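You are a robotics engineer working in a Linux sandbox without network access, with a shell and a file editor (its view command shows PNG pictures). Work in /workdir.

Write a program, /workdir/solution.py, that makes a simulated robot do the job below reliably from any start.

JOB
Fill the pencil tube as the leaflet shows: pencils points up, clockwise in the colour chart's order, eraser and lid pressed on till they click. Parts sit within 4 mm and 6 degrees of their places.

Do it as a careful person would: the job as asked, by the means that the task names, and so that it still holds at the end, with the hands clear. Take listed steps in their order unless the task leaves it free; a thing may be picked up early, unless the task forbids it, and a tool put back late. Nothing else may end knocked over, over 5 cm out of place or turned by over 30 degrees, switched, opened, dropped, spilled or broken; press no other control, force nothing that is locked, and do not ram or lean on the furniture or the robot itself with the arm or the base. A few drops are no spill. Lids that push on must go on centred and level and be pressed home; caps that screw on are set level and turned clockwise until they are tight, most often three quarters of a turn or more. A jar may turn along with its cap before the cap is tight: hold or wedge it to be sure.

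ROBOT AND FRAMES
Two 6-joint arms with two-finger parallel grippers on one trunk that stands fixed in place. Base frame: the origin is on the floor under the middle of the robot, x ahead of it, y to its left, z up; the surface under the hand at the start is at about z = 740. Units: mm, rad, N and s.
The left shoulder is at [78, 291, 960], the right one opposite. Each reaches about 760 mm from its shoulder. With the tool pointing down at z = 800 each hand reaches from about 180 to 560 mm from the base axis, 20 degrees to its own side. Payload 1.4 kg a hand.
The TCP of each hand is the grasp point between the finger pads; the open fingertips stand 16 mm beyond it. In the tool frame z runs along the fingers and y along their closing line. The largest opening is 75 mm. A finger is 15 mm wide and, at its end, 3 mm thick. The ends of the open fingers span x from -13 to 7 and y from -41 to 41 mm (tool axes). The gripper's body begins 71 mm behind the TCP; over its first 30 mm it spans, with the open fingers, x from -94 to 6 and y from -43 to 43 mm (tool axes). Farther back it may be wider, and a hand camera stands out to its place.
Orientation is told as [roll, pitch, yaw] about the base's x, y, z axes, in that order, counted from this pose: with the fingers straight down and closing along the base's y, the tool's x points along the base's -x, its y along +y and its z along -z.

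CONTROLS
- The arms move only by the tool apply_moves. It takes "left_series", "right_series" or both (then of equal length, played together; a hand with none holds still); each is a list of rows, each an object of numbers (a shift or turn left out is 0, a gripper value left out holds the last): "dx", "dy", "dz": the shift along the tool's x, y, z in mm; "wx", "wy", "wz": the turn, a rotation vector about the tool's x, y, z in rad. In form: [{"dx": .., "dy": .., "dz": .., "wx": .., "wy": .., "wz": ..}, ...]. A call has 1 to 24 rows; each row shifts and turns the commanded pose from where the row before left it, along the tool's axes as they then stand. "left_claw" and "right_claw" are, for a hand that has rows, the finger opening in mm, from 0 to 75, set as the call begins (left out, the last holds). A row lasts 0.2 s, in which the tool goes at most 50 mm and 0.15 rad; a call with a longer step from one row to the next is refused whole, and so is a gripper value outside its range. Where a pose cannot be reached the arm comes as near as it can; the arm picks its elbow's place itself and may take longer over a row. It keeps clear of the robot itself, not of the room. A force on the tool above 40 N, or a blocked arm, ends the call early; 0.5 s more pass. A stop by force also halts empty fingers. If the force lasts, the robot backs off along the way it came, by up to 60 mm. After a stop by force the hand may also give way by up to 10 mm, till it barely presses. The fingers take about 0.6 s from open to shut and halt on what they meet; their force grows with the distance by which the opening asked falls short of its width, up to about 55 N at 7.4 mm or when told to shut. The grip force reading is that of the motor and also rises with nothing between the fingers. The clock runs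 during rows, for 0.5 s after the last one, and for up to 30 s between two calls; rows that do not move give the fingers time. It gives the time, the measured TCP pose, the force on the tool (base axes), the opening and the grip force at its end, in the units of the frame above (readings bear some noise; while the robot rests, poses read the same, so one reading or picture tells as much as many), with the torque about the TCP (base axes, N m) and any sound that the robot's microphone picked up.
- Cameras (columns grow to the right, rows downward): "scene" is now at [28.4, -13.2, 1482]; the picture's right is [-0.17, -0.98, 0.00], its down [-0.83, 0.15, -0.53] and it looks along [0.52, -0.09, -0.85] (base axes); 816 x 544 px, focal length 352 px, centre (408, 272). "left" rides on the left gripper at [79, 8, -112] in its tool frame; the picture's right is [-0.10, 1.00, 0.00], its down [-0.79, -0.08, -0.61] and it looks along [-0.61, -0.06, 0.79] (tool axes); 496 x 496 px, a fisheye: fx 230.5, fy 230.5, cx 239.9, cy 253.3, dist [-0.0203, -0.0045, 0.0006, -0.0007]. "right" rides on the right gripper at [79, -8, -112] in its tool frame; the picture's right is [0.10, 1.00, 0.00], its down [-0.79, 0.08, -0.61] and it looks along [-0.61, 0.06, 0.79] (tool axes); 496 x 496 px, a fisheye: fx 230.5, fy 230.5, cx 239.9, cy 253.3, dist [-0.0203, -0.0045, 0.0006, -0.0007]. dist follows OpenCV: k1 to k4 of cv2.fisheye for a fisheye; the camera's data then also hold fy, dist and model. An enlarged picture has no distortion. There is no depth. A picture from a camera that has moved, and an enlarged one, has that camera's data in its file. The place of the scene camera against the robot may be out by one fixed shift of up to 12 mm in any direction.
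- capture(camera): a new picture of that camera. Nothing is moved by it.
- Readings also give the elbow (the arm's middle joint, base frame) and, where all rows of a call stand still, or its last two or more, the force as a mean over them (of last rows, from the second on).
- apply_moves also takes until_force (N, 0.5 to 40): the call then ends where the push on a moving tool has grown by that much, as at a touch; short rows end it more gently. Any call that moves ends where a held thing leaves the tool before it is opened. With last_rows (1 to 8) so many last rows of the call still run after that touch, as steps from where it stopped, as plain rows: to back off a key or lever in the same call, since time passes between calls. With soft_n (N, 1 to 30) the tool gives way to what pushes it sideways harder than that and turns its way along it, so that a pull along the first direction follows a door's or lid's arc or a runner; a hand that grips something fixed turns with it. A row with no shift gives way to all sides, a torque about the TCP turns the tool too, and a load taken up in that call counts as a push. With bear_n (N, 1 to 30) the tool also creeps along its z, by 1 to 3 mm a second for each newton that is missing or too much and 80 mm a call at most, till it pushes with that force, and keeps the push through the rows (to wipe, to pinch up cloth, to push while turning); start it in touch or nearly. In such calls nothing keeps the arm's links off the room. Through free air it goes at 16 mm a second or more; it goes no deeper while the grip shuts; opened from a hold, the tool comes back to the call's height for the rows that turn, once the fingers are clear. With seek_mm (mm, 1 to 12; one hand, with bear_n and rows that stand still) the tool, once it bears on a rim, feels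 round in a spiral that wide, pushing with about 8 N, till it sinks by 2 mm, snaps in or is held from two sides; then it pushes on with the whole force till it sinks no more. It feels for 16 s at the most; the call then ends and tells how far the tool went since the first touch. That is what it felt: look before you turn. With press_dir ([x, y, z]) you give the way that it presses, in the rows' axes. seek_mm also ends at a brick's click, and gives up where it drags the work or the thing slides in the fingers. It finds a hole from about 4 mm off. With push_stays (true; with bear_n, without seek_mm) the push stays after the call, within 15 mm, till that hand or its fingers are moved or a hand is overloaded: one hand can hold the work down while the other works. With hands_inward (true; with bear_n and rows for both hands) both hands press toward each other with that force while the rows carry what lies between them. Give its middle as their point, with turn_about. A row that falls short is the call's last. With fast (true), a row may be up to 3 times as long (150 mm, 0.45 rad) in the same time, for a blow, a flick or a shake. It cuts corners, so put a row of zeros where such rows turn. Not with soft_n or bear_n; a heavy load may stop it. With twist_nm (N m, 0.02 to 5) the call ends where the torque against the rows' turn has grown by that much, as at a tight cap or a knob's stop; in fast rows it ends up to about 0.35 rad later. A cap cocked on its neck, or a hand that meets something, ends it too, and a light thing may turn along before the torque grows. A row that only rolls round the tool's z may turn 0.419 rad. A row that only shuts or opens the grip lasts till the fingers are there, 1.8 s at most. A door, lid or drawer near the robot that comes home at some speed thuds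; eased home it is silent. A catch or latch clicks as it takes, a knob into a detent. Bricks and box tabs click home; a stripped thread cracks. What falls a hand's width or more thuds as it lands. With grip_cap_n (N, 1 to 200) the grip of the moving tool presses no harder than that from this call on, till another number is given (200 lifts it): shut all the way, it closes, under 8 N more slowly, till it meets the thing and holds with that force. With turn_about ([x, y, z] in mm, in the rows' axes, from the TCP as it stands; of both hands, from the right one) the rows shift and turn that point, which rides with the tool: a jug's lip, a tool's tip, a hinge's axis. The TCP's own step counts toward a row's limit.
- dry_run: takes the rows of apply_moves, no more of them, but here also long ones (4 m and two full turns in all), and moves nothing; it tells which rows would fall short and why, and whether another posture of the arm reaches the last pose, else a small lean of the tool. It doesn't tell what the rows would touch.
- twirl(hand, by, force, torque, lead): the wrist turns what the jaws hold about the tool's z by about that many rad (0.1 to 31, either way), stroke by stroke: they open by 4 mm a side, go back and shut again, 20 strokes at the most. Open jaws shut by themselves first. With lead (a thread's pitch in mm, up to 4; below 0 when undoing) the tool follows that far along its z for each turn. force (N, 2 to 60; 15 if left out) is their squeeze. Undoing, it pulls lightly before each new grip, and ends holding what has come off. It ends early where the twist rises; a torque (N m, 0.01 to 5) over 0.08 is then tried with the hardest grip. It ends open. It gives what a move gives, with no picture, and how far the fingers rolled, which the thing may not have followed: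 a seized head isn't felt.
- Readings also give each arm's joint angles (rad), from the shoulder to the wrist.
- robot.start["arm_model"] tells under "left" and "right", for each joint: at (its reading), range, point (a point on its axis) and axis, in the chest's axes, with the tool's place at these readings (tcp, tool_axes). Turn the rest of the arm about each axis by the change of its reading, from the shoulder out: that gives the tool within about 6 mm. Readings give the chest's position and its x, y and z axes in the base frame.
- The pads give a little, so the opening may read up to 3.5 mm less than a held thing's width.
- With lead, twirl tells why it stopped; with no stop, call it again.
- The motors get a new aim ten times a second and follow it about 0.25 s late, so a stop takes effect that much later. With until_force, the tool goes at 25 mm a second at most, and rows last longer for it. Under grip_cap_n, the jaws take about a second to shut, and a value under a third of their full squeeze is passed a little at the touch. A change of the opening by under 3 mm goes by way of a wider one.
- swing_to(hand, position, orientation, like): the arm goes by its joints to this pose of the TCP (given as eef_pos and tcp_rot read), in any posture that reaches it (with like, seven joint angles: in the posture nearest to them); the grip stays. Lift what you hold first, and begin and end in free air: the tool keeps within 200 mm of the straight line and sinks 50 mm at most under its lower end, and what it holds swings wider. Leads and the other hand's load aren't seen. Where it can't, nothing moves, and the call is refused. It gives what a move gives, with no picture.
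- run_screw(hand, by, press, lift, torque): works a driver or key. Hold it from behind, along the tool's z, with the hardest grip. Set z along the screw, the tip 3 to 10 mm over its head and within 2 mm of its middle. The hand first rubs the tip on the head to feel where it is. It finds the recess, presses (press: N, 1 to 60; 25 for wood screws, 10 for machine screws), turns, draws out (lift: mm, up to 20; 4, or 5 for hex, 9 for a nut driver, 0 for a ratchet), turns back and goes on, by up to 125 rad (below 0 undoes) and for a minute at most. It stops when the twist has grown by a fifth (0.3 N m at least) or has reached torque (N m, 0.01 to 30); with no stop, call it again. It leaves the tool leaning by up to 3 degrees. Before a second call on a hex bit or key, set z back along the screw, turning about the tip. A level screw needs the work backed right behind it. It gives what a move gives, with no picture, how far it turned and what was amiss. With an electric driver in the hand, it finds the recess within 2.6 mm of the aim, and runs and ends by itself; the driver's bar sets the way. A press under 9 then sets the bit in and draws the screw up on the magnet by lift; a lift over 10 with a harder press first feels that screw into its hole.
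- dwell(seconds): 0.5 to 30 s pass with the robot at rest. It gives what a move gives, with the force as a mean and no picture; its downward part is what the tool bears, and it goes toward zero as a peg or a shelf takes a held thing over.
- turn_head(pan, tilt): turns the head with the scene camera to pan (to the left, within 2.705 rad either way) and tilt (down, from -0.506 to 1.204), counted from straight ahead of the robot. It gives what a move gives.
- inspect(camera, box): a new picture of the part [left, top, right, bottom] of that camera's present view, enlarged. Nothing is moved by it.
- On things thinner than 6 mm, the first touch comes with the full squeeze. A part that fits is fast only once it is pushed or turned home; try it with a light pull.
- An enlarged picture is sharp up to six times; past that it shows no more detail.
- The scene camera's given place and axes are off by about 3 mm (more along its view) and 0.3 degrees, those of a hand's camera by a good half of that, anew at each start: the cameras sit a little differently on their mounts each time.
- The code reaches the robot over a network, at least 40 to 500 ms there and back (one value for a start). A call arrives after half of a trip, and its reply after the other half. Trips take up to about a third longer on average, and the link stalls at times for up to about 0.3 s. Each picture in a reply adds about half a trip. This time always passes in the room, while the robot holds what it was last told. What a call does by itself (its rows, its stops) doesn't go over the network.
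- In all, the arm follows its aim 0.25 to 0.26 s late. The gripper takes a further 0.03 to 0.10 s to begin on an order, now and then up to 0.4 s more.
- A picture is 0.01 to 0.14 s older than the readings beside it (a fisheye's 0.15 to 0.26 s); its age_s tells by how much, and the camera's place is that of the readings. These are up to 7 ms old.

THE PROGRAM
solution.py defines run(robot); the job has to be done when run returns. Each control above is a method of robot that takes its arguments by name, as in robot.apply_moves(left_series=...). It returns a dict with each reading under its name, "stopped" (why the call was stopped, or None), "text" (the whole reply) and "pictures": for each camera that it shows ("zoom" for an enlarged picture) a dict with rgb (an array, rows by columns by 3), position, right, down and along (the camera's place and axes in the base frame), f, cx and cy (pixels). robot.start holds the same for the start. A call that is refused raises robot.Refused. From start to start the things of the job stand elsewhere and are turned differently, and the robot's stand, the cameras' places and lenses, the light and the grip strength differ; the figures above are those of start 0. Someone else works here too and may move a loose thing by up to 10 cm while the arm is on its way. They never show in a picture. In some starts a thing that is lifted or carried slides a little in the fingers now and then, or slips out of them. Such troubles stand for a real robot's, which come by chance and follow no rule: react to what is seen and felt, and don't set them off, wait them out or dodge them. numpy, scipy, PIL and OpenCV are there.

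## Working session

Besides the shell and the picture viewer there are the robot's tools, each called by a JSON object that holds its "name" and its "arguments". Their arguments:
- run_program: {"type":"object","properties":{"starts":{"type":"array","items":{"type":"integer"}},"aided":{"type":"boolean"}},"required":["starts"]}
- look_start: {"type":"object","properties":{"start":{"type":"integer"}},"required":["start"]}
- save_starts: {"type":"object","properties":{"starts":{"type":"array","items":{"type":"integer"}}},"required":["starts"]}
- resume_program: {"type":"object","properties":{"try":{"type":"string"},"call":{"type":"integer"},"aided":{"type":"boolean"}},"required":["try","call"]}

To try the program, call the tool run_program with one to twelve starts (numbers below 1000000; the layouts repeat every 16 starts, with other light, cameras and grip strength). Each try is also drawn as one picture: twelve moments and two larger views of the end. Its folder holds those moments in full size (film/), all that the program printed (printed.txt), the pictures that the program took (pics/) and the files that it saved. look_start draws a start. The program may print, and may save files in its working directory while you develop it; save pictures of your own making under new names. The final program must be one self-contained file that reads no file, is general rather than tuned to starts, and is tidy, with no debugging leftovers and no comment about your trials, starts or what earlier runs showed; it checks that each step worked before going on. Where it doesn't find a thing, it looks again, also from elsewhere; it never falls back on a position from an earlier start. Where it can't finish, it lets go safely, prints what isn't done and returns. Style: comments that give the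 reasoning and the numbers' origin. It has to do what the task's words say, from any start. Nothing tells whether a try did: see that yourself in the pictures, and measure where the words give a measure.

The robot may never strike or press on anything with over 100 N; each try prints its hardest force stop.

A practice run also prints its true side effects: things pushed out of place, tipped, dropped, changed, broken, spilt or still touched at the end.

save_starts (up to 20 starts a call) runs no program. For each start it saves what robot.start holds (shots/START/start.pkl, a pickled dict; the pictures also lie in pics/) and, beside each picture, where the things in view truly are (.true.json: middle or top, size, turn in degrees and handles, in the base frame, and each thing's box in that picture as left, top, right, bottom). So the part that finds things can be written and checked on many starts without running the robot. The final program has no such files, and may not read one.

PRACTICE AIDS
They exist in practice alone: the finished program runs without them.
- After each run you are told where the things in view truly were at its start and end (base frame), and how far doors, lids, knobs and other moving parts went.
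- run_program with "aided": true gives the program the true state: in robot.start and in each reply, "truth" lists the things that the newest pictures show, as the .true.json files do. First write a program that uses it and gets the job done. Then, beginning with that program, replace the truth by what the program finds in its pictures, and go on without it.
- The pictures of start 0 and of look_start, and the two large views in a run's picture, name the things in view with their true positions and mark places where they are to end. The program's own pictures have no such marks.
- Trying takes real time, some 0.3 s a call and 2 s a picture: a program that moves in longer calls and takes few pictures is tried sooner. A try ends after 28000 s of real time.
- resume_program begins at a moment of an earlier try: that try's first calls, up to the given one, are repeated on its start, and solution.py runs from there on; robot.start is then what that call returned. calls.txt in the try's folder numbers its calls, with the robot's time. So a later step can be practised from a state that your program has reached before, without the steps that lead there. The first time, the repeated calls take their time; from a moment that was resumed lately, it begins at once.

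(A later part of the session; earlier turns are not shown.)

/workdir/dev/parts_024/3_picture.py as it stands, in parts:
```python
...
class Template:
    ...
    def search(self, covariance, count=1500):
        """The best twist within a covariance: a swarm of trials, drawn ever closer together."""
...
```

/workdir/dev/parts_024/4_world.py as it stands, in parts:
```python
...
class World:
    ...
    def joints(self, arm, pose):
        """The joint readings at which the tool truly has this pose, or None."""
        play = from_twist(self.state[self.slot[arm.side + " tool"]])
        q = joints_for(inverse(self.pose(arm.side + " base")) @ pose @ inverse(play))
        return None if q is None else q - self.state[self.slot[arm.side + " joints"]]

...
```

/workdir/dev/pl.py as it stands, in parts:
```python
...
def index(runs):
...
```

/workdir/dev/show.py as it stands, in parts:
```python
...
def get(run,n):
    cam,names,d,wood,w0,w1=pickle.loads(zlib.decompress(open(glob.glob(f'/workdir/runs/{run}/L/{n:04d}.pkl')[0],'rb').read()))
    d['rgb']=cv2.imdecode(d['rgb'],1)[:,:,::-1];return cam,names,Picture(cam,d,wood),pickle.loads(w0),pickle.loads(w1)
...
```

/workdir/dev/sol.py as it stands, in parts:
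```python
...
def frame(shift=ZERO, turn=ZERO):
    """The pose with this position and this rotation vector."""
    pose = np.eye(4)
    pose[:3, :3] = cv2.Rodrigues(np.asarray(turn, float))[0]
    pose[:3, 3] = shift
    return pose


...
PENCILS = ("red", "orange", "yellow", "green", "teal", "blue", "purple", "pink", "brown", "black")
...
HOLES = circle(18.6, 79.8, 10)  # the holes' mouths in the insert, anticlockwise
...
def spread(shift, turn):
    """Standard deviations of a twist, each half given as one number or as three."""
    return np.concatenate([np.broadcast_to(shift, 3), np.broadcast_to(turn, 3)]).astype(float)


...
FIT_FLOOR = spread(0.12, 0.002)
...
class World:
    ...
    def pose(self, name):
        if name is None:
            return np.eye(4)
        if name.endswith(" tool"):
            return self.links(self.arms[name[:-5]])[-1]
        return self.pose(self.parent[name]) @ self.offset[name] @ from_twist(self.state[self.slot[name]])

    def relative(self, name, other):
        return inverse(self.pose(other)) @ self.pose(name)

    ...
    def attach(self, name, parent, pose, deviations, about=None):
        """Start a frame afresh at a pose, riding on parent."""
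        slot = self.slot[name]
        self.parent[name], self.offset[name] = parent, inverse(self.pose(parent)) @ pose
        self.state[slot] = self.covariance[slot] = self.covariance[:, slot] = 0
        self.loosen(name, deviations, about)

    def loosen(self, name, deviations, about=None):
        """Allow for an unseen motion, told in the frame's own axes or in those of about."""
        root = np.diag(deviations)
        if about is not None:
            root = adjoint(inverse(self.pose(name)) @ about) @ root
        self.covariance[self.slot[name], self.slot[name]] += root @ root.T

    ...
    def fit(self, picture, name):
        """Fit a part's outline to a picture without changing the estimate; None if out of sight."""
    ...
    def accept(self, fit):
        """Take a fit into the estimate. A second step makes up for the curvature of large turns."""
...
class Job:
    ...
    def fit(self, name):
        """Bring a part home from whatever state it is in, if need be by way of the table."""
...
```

```bash
cd /workdir/runs; seg(){ awk -v a=$2 -v b=$3 '$1+0>=a && $1+0<=b' $1/log.txt | cut -c1-165; }; seg 024_start45 152 174; echo; seg 024_start45 250 262; echo; seg 024_start53 364 378; echo; for s in 024_start*; do echo -n "$s: "; awk '/== take (red|orange|yellow|green|teal|blue|purple|pink|brown|black) 19/{t=1} t&&/ s[lr] (1.8|2.2) /{z=$10; n++} t&&/CLAW/{printf "%s(%d) ", z, n; t=0; n=0}' $s/log.txt; echo; done
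```

```text
153 LOOK scene f2144 eraser:q0.90/34 d0.1 insert:q0.83/68 d0.3 | [  0.    0.1 104. ] lean [0 1] sd [0.3 0.2 0.3] T[-1  1 -1]
153 == fit red
154 LOOK scene f2152 red:q0.89/80 d0.0  T[ 1 -1  0]
154 == take red 19
155 TRAVEL left t=290.0 to [429.8 104.8 862.2] room 1.14 w19.0 
156 LOOK left f474 red:q0.93/80 d5.3  T[ 1 -1  0]
157  sl 6.0 14.8 -1.2 -21.6 > 1.5 -0.0 1.8 r -3 -5 -1 
158  sl 6.0 16.4 -1.3 -19.8 > 2.9 -0.5 1.0 r 4 -1 -1 
159 LOOK left f744 red:q0.93/80 d1.2  T[ 1 -1  0]
160  sl 2.5 14.5 0.6 -33.3 > 0.4 1.9 0.1 r -6 1 1 
161 LOOK left f822 red:q0.91/80 d1.2  T[ 1 -1  0]
162  sl 1.8 8.5 1.0 -23.8 > 0.4 0.3 -2.8 r 3 1 2 
163  sl 1.8 0.4 0.3 -2.8 > 0.3 0.4 -2.6 r 2 1 2 
164  sl 1.8 0.3 0.4 -2.6 > 0.3 0.4 -2.4 r 2 1 2 
165  sl 1.8 0.3 0.4 -2.4 > 0.3 0.4 -2.4 r 0 -0 2 
166  sl 1.8 0.3 0.4 -2.4 > 0.2 0.4 -2.3 r 0 2 1 
167  sl 1.8 0.2 0.4 -2.3 > 0.1 0.3 -2.4 r 0 2 1 
168 LOOK left f932 red:q0.67/78 d1.2  T[ 1 -1  0]
169  sl 2.2 0.8 -0.0 -2.8 > 0.2 0.0 -3.1 r 1 -2 1 
170  sl 2.2 0.2 0.0 -3.1 > 0.2 0.1 -3.0 r 1 -2 1 
171  sl 2.2 0.2 0.1 -3.0 > 0.2 0.1 -2.9 r -2 0 0 
172  sl 2.2 0.2 0.1 -2.9 > 0.1 0.2 -2.9 r -3 0 -0 
173  sl 2.2 0.1 0.2 -2.9 > 0.1 0.4 -2.9 r -5 2 1 
174  sl 2.2 0.1 0.4 -2.9 > -0.0 0.3 -2.9 r -5 2 1 

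250 LOOK left f846 orange:q0.94/80 d2.1  T[0 0 0]
251  sl 2.5 14.1 -2.8 -28.6 > 0.2 0.0 1.6 r 1 11 7 
252 LOOK left f916 orange:q0.83/80 d0.7  T[0 0 0]
253  sl 1.8 8.4 0.7 -22.0 > 2.5 2.0 -3.2 r 0 -2 9 
254  sl 1.8 2.5 2.0 -3.2 > 0.9 2.0 -3.4 r 0 5 4 
255  sl 1.8 0.9 2.0 -3.4 > -1.1 1.6 -3.1 r -3 14 -3 
256  sl 1.8 -1.1 1.6 -3.1 > -0.8 1.6 -2.9 r -3 14 -3 
257  sl 1.8 -0.8 1.6 -2.9 > -0.8 1.4 -2.8 r -4 14 -4 
258  sl 1.8 -0.8 1.4 -2.8 > -0.3 2.4 -2.7 r -5 14 -4 
259 LOOK left f968 orange:q0.57/78 d0.8  T[0 0 0]
260  sl 2.2 -0.6 1.4 -2.9 > -1.2 1.5 -3.0 r -5 12 -3 
261  sl 2.2 -1.2 1.5 -3.0 > -0.6 2.3 -2.9 r -5 14 -3 
262  sl 2.2 -0.6 2.3 -2.9 > -1.3 1.2 -2.8 r -4 10 -3 

364 LOOK left f859 green:q0.86/80 d1.1  T[4 2 0]
365  sl 2.5 12.9 1.3 -35.6 > 0.1 0.2 0.3 r 0 2 2 
366 LOOK left f940 green:q0.92/80 d0.7  T[4 2 0]
367  sl 1.8 8.4 -0.4 -22.3 > 1.5 -0.9 -1.9 r -3 1 -1 
368 LOOK left f1037 green:q0.64/78 d1.0  T[4 2 0]
369  sl 2.2 1.7 -0.6 -2.2 > -0.4 0.6 -2.6 r 1 8 1 
370  sl 2.2 -0.4 0.6 -2.6 > -0.3 0.5 -2.4 r 1 7 3 
371  sl 2.2 -0.3 0.5 -2.4 > -0.2 0.7 -2.3 r 1 7 1 
372  sl 2.2 -0.2 0.7 -2.3 > -0.1 0.6 -2.3 r 1 7 1 
373  sl 2.2 -0.1 0.6 -2.3 > -0.3 0.6 -2.2 r 0 7 0 
374 CLAW left (0, 20) w6.6 grip 47.0 F[-4.   1.7  6.9] 
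375  sl 8.0 0.0 0.0 35.0 > 1.2 -0.6 0.4 r -7 -7 -0 
375 == hand_over
376 TRAVEL left t=545.4 to [ 462.5  -50.7 1030.4] room 1.11 w6.6 
377 LOOK scene f1934 green:q0.96/52 d1.6 | [146.  -74.6 244.8] lean [-759 -182] sd [4.4 1.5 1.5] T[ 4  3 -2]
377 == take green 30
378 TRAVEL right t=549.7 to [ 444.6 -182.9 1126.9] room 0.79 w29.7 

024_start32: -0.7(2) -0.2(1) -1.3(2) -1.2(2) -0.6(3) -0.8(2) 1.1(2) -0.0(1) -0.3(3) -0.7(1) 
024_start33: -0.1(2) -1.1(3) 0.3(2) 0.1(1) -0.8(2) -0.2(1) -1.4(2) -0.3(2) 0.3(3) -0.1(3) 
024_start36: 1.1(1) -0.7(3) 0.4(1) -0.1(1) -0.5(1) 0.4(2) 1.8(2) 0.6(2) 0.9(4) -0.3(3) 
024_start40: 0.0(1) -0.3(2) -0.7(2) 0.5(3) 0.1(3) -0.6(1) -0.6(2) -1.4(1) -1.1(1) -1.6(1) 
024_start43: 0.3(3) -0.9(6) 0.4(2) -0.3(3) -1.4(4) 0.4(1) -1.3(3) 0.4(2) 0.2(2) -0.1(2) 
024_start45: -2.9(12) -2.8(12) -2.3(12) -2.3(6) -2.4(12) -2.2(7) -1.7(1) -2.1(6) -1.8(7) -2.2(11) -2.1(12) 
024_start50: 2.1(2) -0.2(2) -0.2(2) 0.2(3) -0.8(1) -1.8(1) -0.2(1) -0.5(1) -1.7(1) -0.1(2) 
024_start51: -0.3(2) -1.6(1) -1.2(1) 0.3(2) -0.3(1) -2.1(3) -1.4(1) -0.6(2) 0.1(1) 0.1(1) 
024_start53: -1.4(1) -1.9(2) -1.7(1) -2.2(6) -2.7(12) -2.3(1) -1.6(1) -2.3(12) -1.6(2) -2.6(12) -0.8(1) -1.9(5) 
024_start55: -0.5(2) -1.2(2) 0.9(5) -0.6(1) -0.7(1) 0.4(2) 1.1(3) -0.8(2) -1.3(2) 0.1(2) 
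024_start57: 
024_start60: 0.1(2) -0.2(1) 0.0(2) -1.5(1) -1.2(2) -1.4(1) -0.9(1) -1.1(1) -1.1(3) -0.3(2) 
```

```bash
cd /workdir/runs; cat > /tmp/k2.py <<'E'
import json,glob,numpy as np
np.set_printoptions(precision=1,suppress=True,linewidth=200)
FR=np.array([0.006, 0.022, 0.016, 0.018, 0.010, 0.009])
D=[[json.loads(l) for l in open(f)] for f in sorted(glob.glob('/workdir/runs/02[34]_start*/joints.jsonl'))]
def sim(rate,hi,back,slow,first_only):
    E=[[] for _ in range(6)]
    for r in D:
        S={s:{1:FR.copy(),-1:FR.copy()} for s in('left','right')};M={s:{1:FR.copy(),-1:FR.copy()} for s in('left','right')};fresh={s:{1:np.ones(6,bool),-1:np.ones(6,bool)} for s in S}
        for d in r:
            s=d['side']
            if d['by']=='travel':
                for w in(1,-1): S[s][w]+=back*(M[s][w]-S[s][w]);fresh[s][w][:]=True
            if d['by']!='steer' or d['push'] is not None or d['ok']: continue
            mv=np.subtract(d['q1'],d['q0']);lead=np.subtract(d['a1'],d['q1'])
            for j in range(6):
                w=1 if lead[j]>0 else -1
                if mv[j]*w>0.002:
                    if fresh[s][w][j] or not first_only: E[j].append(w*lead[j]-S[s][w][j])
                    fresh[s][w][j]=False
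                    v=np.clip(w*lead[j],.1*FR[j],hi*FR[j]);S[s][w][j]+=rate*(v-S[s][w][j]);M[s][w][j]+=slow*(v-M[s][w][j])
    return np.array([np.sqrt(np.mean(np.square(e))) for e in E])*1e3
for fo in(True,False):
    for a in((0,2.2,0,0),(.7,2.2,0,0),(.7,2.2,.5,0),(.7,2.2,1,0),(.7,2.2,1,.1),(.7,2.2,.6,.1),(.4,2.2,.5,0),(.9,2.2,.5,0)): print(fo,a,sim(*a,fo))
E
python3 /tmp/k2.py
```

```text
True (0, 2.2, 0, 0) [2.6 6.9 7.5 7.2 4.8 3.2]
True (0.7, 2.2, 0, 0) [3.1 7.3 9.2 8.4 5.  3.4]
True (0.7, 2.2, 0.5, 0) [2.6 6.6 7.7 7.3 4.7 3.1]
True (0.7, 2.2, 1, 0) [2.6 6.9 7.5 7.2 4.8 3.2]
True (0.7, 2.2, 1, 0.1) [2.6 6.  7.6 6.9 4.2 2.9]
True (0.7, 2.2, 0.6, 0.1) [2.6 6.1 7.8 7.  4.3 2.9]
True (0.4, 2.2, 0.5, 0) [2.6 6.6 7.6 7.1 4.7 3.1]
True (0.9, 2.2, 0.5, 0) [2.7 6.7 7.8 7.4 4.8 3.2]
False (0, 2.2, 0, 0) [2.5 6.8 7.4 8.2 5.3 3.4]
False (0.7, 2.2, 0, 0) [2.7 5.7 8.1 7.9 5.  3.6]
False (0.7, 2.2, 0.5, 0) [2.5 5.5 7.6 7.6 4.8 3.5]
False (0.7, 2.2, 1, 0) [2.5 5.6 7.6 7.6 4.9 3.5]
False (0.7, 2.2, 1, 0.1) [2.4 5.3 7.6 7.5 4.6 3.4]
False (0.7, 2.2, 0.6, 0.1) [2.4 5.3 7.6 7.5 4.7 3.5]
False (0.4, 2.2, 0.5, 0) [2.4 5.5 7.2 7.3 4.6 3.3]
False (0.9, 2.2, 0.5, 0) [2.6 5.7 8.1 8.  5.  3.7]
```

```bash
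cd /workdir/runs; cat > /tmp/s.py <<'E'
import glob,re
P='red orange yellow green teal blue purple pink brown black'.split()
tot=0;cnt={}
for f in sorted(glob.glob('/workdir/runs/024_start*/log.txt')):
    name=None;cur=None
    for l in open(f):
        w=l.split()
        if len(w)>2 and w[1]=='==':
            if cur is not None and name in P:
                tot+=1
                mp=max([c[1] for c in cur if c[0]=='s']+[0])
                rim=[c for k,c in enumerate(cur) if c[0]=='s' and c[1]>=4 and [d for d in cur[:k] if d[0]=='s'][-1][2]>73]
                cnt[(mp,w[2])]=cnt.get((mp,w[2]),0)+1
                if rim: print(f[-10:-8],n0,name,w[2],' '.join(f'{c[2]:.0f}p{c[1]}({c[3]:.0f})' if c[0]=='s' else 'L' for c in cur)[:190])
            cur=None
            if w[2]=='fit': name=w[3]
            if w[2]=='sink': cur=[];n0=w[0]
        elif cur is not None and 'push' in w:
            i=w.index('push');g=w.index('>');cur.append(('s',int(w[i+1]),float(w[i+3]),(float(w[g+1])**2+float(w[g+2])**2)**.5))
        elif cur is not None and 'LOOK' in w: cur.append(('L',))
print(tot,sorted(cnt.items()))
E
python3 /tmp/s.py
```

```text
45 680 blue recover 80p0(1) 80p0(1) 79p2(1) 79p2(2) L 76p5(3) 78p0(5) 79p2(5) L L L
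51 435 green release 82p0(0) 80p0(1) 78p0(1) 78p0(2) 77p2(1) 77p2(1) L 68p5(4) 58p0(1) 56p0(0) L 53p0(1) 51p0(1) 50p0(0)
55 512 teal release 80p0(2) 78p0(2) 78p0(2) 77p2(1) L 76p5(2) 76p5(2) 50p5(14) L 43p0(8)
134 [((0, 'release'), 23), ((2, 'release'), 86), ((2, 'sink'), 21), ((5, 'recover'), 1), ((5, 'release'), 3)]
```

```bash
cd /workdir/runs; cat > /tmp/r.py <<'E'
import glob,re,numpy as np
P='red orange yellow green teal blue purple pink brown black'.split()
R=[]
for f in sorted(glob.glob('/workdir/runs/02[34]_start*/log.txt')):
    ph=None;parked=False
    for l in open(f):
        w=l.split()
        if len(w)>2 and w[1]=='==': ph=w[2];parked=False
        if ph=='release' and w[1]=='TRAVEL': parked=True
        if ph=='release' and parked and w[1]=='LOOK' and w[4].split(':')[0] in P:
            m=re.match(r'(\w+):q([\d.]+)/(\d+)',w[4])
            z=re.search(r'\| \[(.*?)\]',l)[1].split()[2]
            R.append((f[14:25],w[0],w[4].split(':')[0],float(m[2]) if m else -1,int(m[3]) if m else 0,float(z)))
q=np.array([r[3] for r in R]);print(len(q),np.percentile(q,[0,1,2,5,10,50]),np.percentile([r[4] for r in R],[0,1,5,50]),np.percentile([r[5] for r in R],[0,1,5,50,95,99,100]))
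for r in R:
    if r[3]<.65 or r[5]>7: print(r)
E
python3 /tmp/r.py
```

```text
230 [-1.      0.4503  0.5532  0.7245  0.8     0.92  ] [ 0.   16.29 22.   40.  ] [-14.9    -8.185   0.645   2.2     3.155   9.036  11.4  ]
('023_start37', '362', 'yellow', 0.59, 16, -9.2)
('023_start39', '905', 'black', 0.97, 32, 9.7)
('023_start44', '852', 'pink', 0.53, 44, 4.0)
('023_start49', '846', 'brown', 0.4, 29, -14.9)
('023_start52', '460', 'green', -1, 0, -13.4)
('023_start52', '922', 'black', 0.43, 34, 2.8)
('024_start36', '308', 'orange', 0.57, 50, 7.8)
('024_start43', '411', 'yellow', 0.94, 37, 7.9)
('024_start51', '845', 'brown', 0.66, 40, 9.5)
('024_start53', '879', 'brown', 0.5, 44, 11.4)
```

```bash
cd /workdir/dev; cat show.py | head -40; cat > rl.py <<'E'
"""release check from the head only"""
from show import *
import glob,re,copy
from sol import *
out=[]
for f in sorted(glob.glob('/workdir/runs/02[34]_start*/log.txt'))[int(sys.argv[1])::2]:
    ph=None;parked=False;run=f[14:25]
    for l in open(f):
        w=l.split()
        if len(w)>2 and w[1]=='==': ph=w[2];parked=False
        if ph=='release' and w[1]=='TRAVEL': parked=True
        if ph=='release' and parked and w[1]=='LOOK' and w[4].split(':')[0] in PENCILS:
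            name=w[4].split(':')[0];cam,names,pic,w0,w1=get(run,int(w[0]))
            rel=w0.relative(name,'insert');h=HOLES[np.linalg.norm(HOLES[:,:2]-rel[:2,3],axis=1).argmin()]
            w0.attach(name,'insert',w0.pose('insert')@frame([h[0],h[1],2.8]),spread((.7,.7,6),(.01,.01,.1)))
            r={}
            for n in('insert',name):
                w0.loosen(n,FIT_FLOOR/2);g=w0.fit(pic,n);r[n]=g
                if g and g.quality>.5: w0.accept(g)
            g=r[name];out.append((run,w[0],name,g.quality if g else -1,g.count if g else 0,w0.relative(name,'insert')[2,3]))
q=np.array([r[3:] for r in out]);print(len(q),np.percentile(q,[0,1,2,5,10,50,90,99,100],axis=0).round(2).T)
for r in out:
    if r[3]<.65 or abs(r[5]-2.5)>2.5: print(r)
E
export OMP_NUM_THREADS=1; (python3 rl.py 0 & python3 rl.py 1; wait)
```

```text
from t1 import *
import sys,zlib,glob
def get(run,n):
    cam,names,d,wood,w0,w1=pickle.loads(zlib.decompress(open(glob.glob(f'/workdir/runs/{run}/L/{n:04d}.pkl')[0],'rb').read()))
    d['rgb']=cv2.imdecode(d['rgb'],1)[:,:,::-1];return cam,names,Picture(cam,d,wood),pickle.loads(w0),pickle.loads(w1)
if __name__=='__main__':
    ims=[];L=[]
    for a in sys.argv[1:]:
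        if '_' in a: run=a.replace('_','_start');continue
        n=int(a.rstrip('r'));cam,names,pic,w0,w=get(run,n);im=draw(w,pic,[x for x in names if w.knows(x)],scale=2,robot=a[-1]=='r');L.append(f'{run} {n}')
        ims.append(im[:,(im.shape[1]-im.shape[0])//2:][:,:im.shape[0]])
    mont(ims,'/workdir/v/a.jpg',3 if len(ims)!=4 else 2,500 if len(ims)>4 else 600,L)
111 [[-1.   -1.   -0.7   0.74  0.82  0.91  0.97  0.99  0.99]
 [ 0.    0.    3.4  22.   25.   40.   48.   48.   52.  ]
 [ 0.38  0.51  0.54  0.74  0.98  1.99  2.87  3.5  12.6 ]]
('023_start38', '519', 'teal', -1, 0, np.float64(2.7999999999999545))
('023_start44', '852', 'pink', np.float64(0.4808884859085083), 52, np.float64(2.7999999999999545))
('023_start49', '537', 'teal', -1, 0, np.float64(2.7999999999999545))
('023_start49', '846', 'brown', np.float64(0.5097780823707581), 41, np.float64(12.597526481077011))
('024_start36', '477', 'green', -1, 0, np.float64(2.799999999999841))
119 [[-1.   -0.75  0.43  0.68  0.8   0.9   0.97  1.    1.  ]
 [ 0.    2.52 14.36 20.9  22.8  38.   48.   48.   48.  ]
 [-0.47  0.1   0.48  0.74  0.93  1.89  2.98  3.72  3.78]]
('023_start37', '362', 'yellow', -1, 0, np.float64(2.7999999999999545))
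('023_start39', '905', 'black', np.float64(0.4099304573876517), 39, np.float64(2.800000000000068))
('023_start46', '738', 'pink', np.float64(0.8884660601615906), 39, np.float64(-0.4652908294478948))
('023_start52', '922', 'black', np.float64(0.45733070373535156), 39, np.float64(2.800000000000068))
('024_start33', '474', 'green', -1, 0, np.float64(2.7999999999999545))
```

```bash
cd /workdir/runs; seg(){ awk -v a=$2 -v b=$3 '$1+0>=a && $1+0<=b' $1/log.txt | cut -c1-165; }; seg 023_start44 846 854; echo; seg 023_start49 840 850; echo; seg 023_start39 899 909; echo; seg 023_start52 916 926; cd ../dev; python3 show.py 023_44 852 023_49 846 023_39 905 023_52 922 024_53 879 024_33 474
```

```text
846 CLAW right (19,) w18.4 grip 0.0 F[-2.2 -0.3  0.1] 
847  sr 8.0 -7.5 -8.4 22.0 > -2.4 1.4 -3.6 r 1 6 -1 
848  sr 8.0 -9.9 -7.0 18.4 > -1.0 -0.9 -0.2 r 1 1 -4 
849 LOOK right f399 pink:q0.76/50 d3.1 insert:q0.54/33 d1.6 | [ -5.3 -18.3   6.9] lean [ 7 -5] sd [0.5 0.7 1.4] T[-1 -6  7]
850 TRAVEL right t=1116.5 to [ 239.5 -542.3 1051.9] room 0.74 w18.4 
852 LOOK scene f2005 pink:q0.53/44 d3.3 insert:q0.81/29 d1.0 | [ -3.7 -17.5   4. ] lean [34  8] sd [0.5 0.5 0.7] T[ -5 -10  10]
852 == fit brown
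853 LOOK scene f2005 brown:q0.82/80 d0.5  T[6 3 0]
853 == take brown 19

840 CLAW right (19,) w19.1 grip 0.0 F[1.2 1.  0.1] 
841  sr 8.0 -10.8 -7.2 21.0 > 1.2 0.0 -0.6 r 18 8 16 
842  sr 8.0 -9.7 -7.2 20.4 > -0.9 -1.0 -1.3 r -5 8 -4 
843 LOOK right f398 brown:q0.57/43 d15.6 insert:q0.60/28 d2.6 | [-15.2 -10.6 -14.6] lean [-4  2] sd [0.6 0.7 1.4] T[-19 -20  -8]
844 TRAVEL right t=1512.7 to [ 253.9 -540.  1046.8] room 0.74 w19.1 
846 LOOK scene f2420 brown:q0.40/29 d3.2 insert:q0.77/25 d0.1 | [-15.2 -10.6 -14.9] lean [-4  3] sd [0.6 0.7 1.4] T[-20 -20  -8]
846 == fit black
847 LOOK scene f2411 black:q0.90/80 d0.5  T[ 0 -8  0]
847 == take black 19
849 TRAVEL left t=1525.7 to [432.2  84.8 866.2] room 1.14 w18.8 
850 LOOK left f814 black:q0.85/80 d3.4  T[ 0 -8  0]

899 CLAW right (19,) w19.1 grip 0.1 F[ 1.7 -0.6  0.9] 
900  sr 8.0 -13.1 -3.7 20.7 > 1.0 -0.3 -4.5 r 9 17 12 
901  sr 8.0 -12.1 -4.0 16.1 > -0.3 0.2 0.5 r 2 6 4 
902 LOOK right f350 black:q0.79/50 d10.5 insert:hid | [-15.6  10.7  10.3] lean [-2 -2] sd [0.7 0.7 2. ] T[-82 -38 -43]
903 TRAVEL right t=1572.4 to [ 244.4 -537.8 1050.6] room 0.74 w19.1 
905 LOOK scene f2079 black:q0.97/32 d2.5 insert:q0.62/27 d0.3 | [-15.1  10.2   9.7] lean [  0 -11] sd [0.7 0.5 1.2] T[-83 -41 -42]
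905 == fit lid
906 LOOK scene f2079 lid:q1.00/136 d0.2  T[ 3 -4 -5]
906 == take lid 75
907 TRAVEL right t=1582.7 to [ 323.6 -342.9  913.3] room 0.47 w74.4 
908 LOOK right f532 lid:q0.97/132 d5.7  T[ 3 -3 -4]
909  sr 2.5 11.7 -1.2 -21.0 > 1.0 -0.2 5.0 r -3 -15 6 

916 CLAW right (19,) w19.3 grip 0.0 F[-4.4 -1.5 -0.7] 
917  sr 8.0 -8.0 -12.7 19.7 > 1.8 0.1 -0.6 r 3 -3 1 
918  sr 8.0 -6.2 -12.6 19.1 > 1.0 -0.3 3.1 r 0 -3 4 
919 LOOK right f327 black:q0.52/48 d1.0 insert:q0.34/20 d3.8 | [-15.   11.    2.8] lean [ 0 -1] sd [0.7 0.7 1.8] T[  0 -10  11]
920 TRAVEL right t=1444.1 to [ 257.1 -538.8 1053.6] room 0.74 w19.3 
922 LOOK scene f1968 black:q0.43/34 d2.7 insert:q0.78/14 d0.1 | [-15.   11.    2.8] lean [ 0 -2] sd [0.7 0.7 1.6] T[  0 -10  11]
922 == fit lid
923 LOOK scene f1968 lid:q0.97/136 d0.7  T[ 6 -1 -6]
923 == take lid 75
924 TRAVEL right t=1453.2 to [ 608.6 -218.6  914.3] room 1.11 w74.7 
925 LOOK right f479 lid:q0.96/132 d5.6  T[ 5 -1 -5]
926  sr 2.5 11.4 -0.6 -20.7 > 1.1 0.1 0.4 r 2 -1 20 
```

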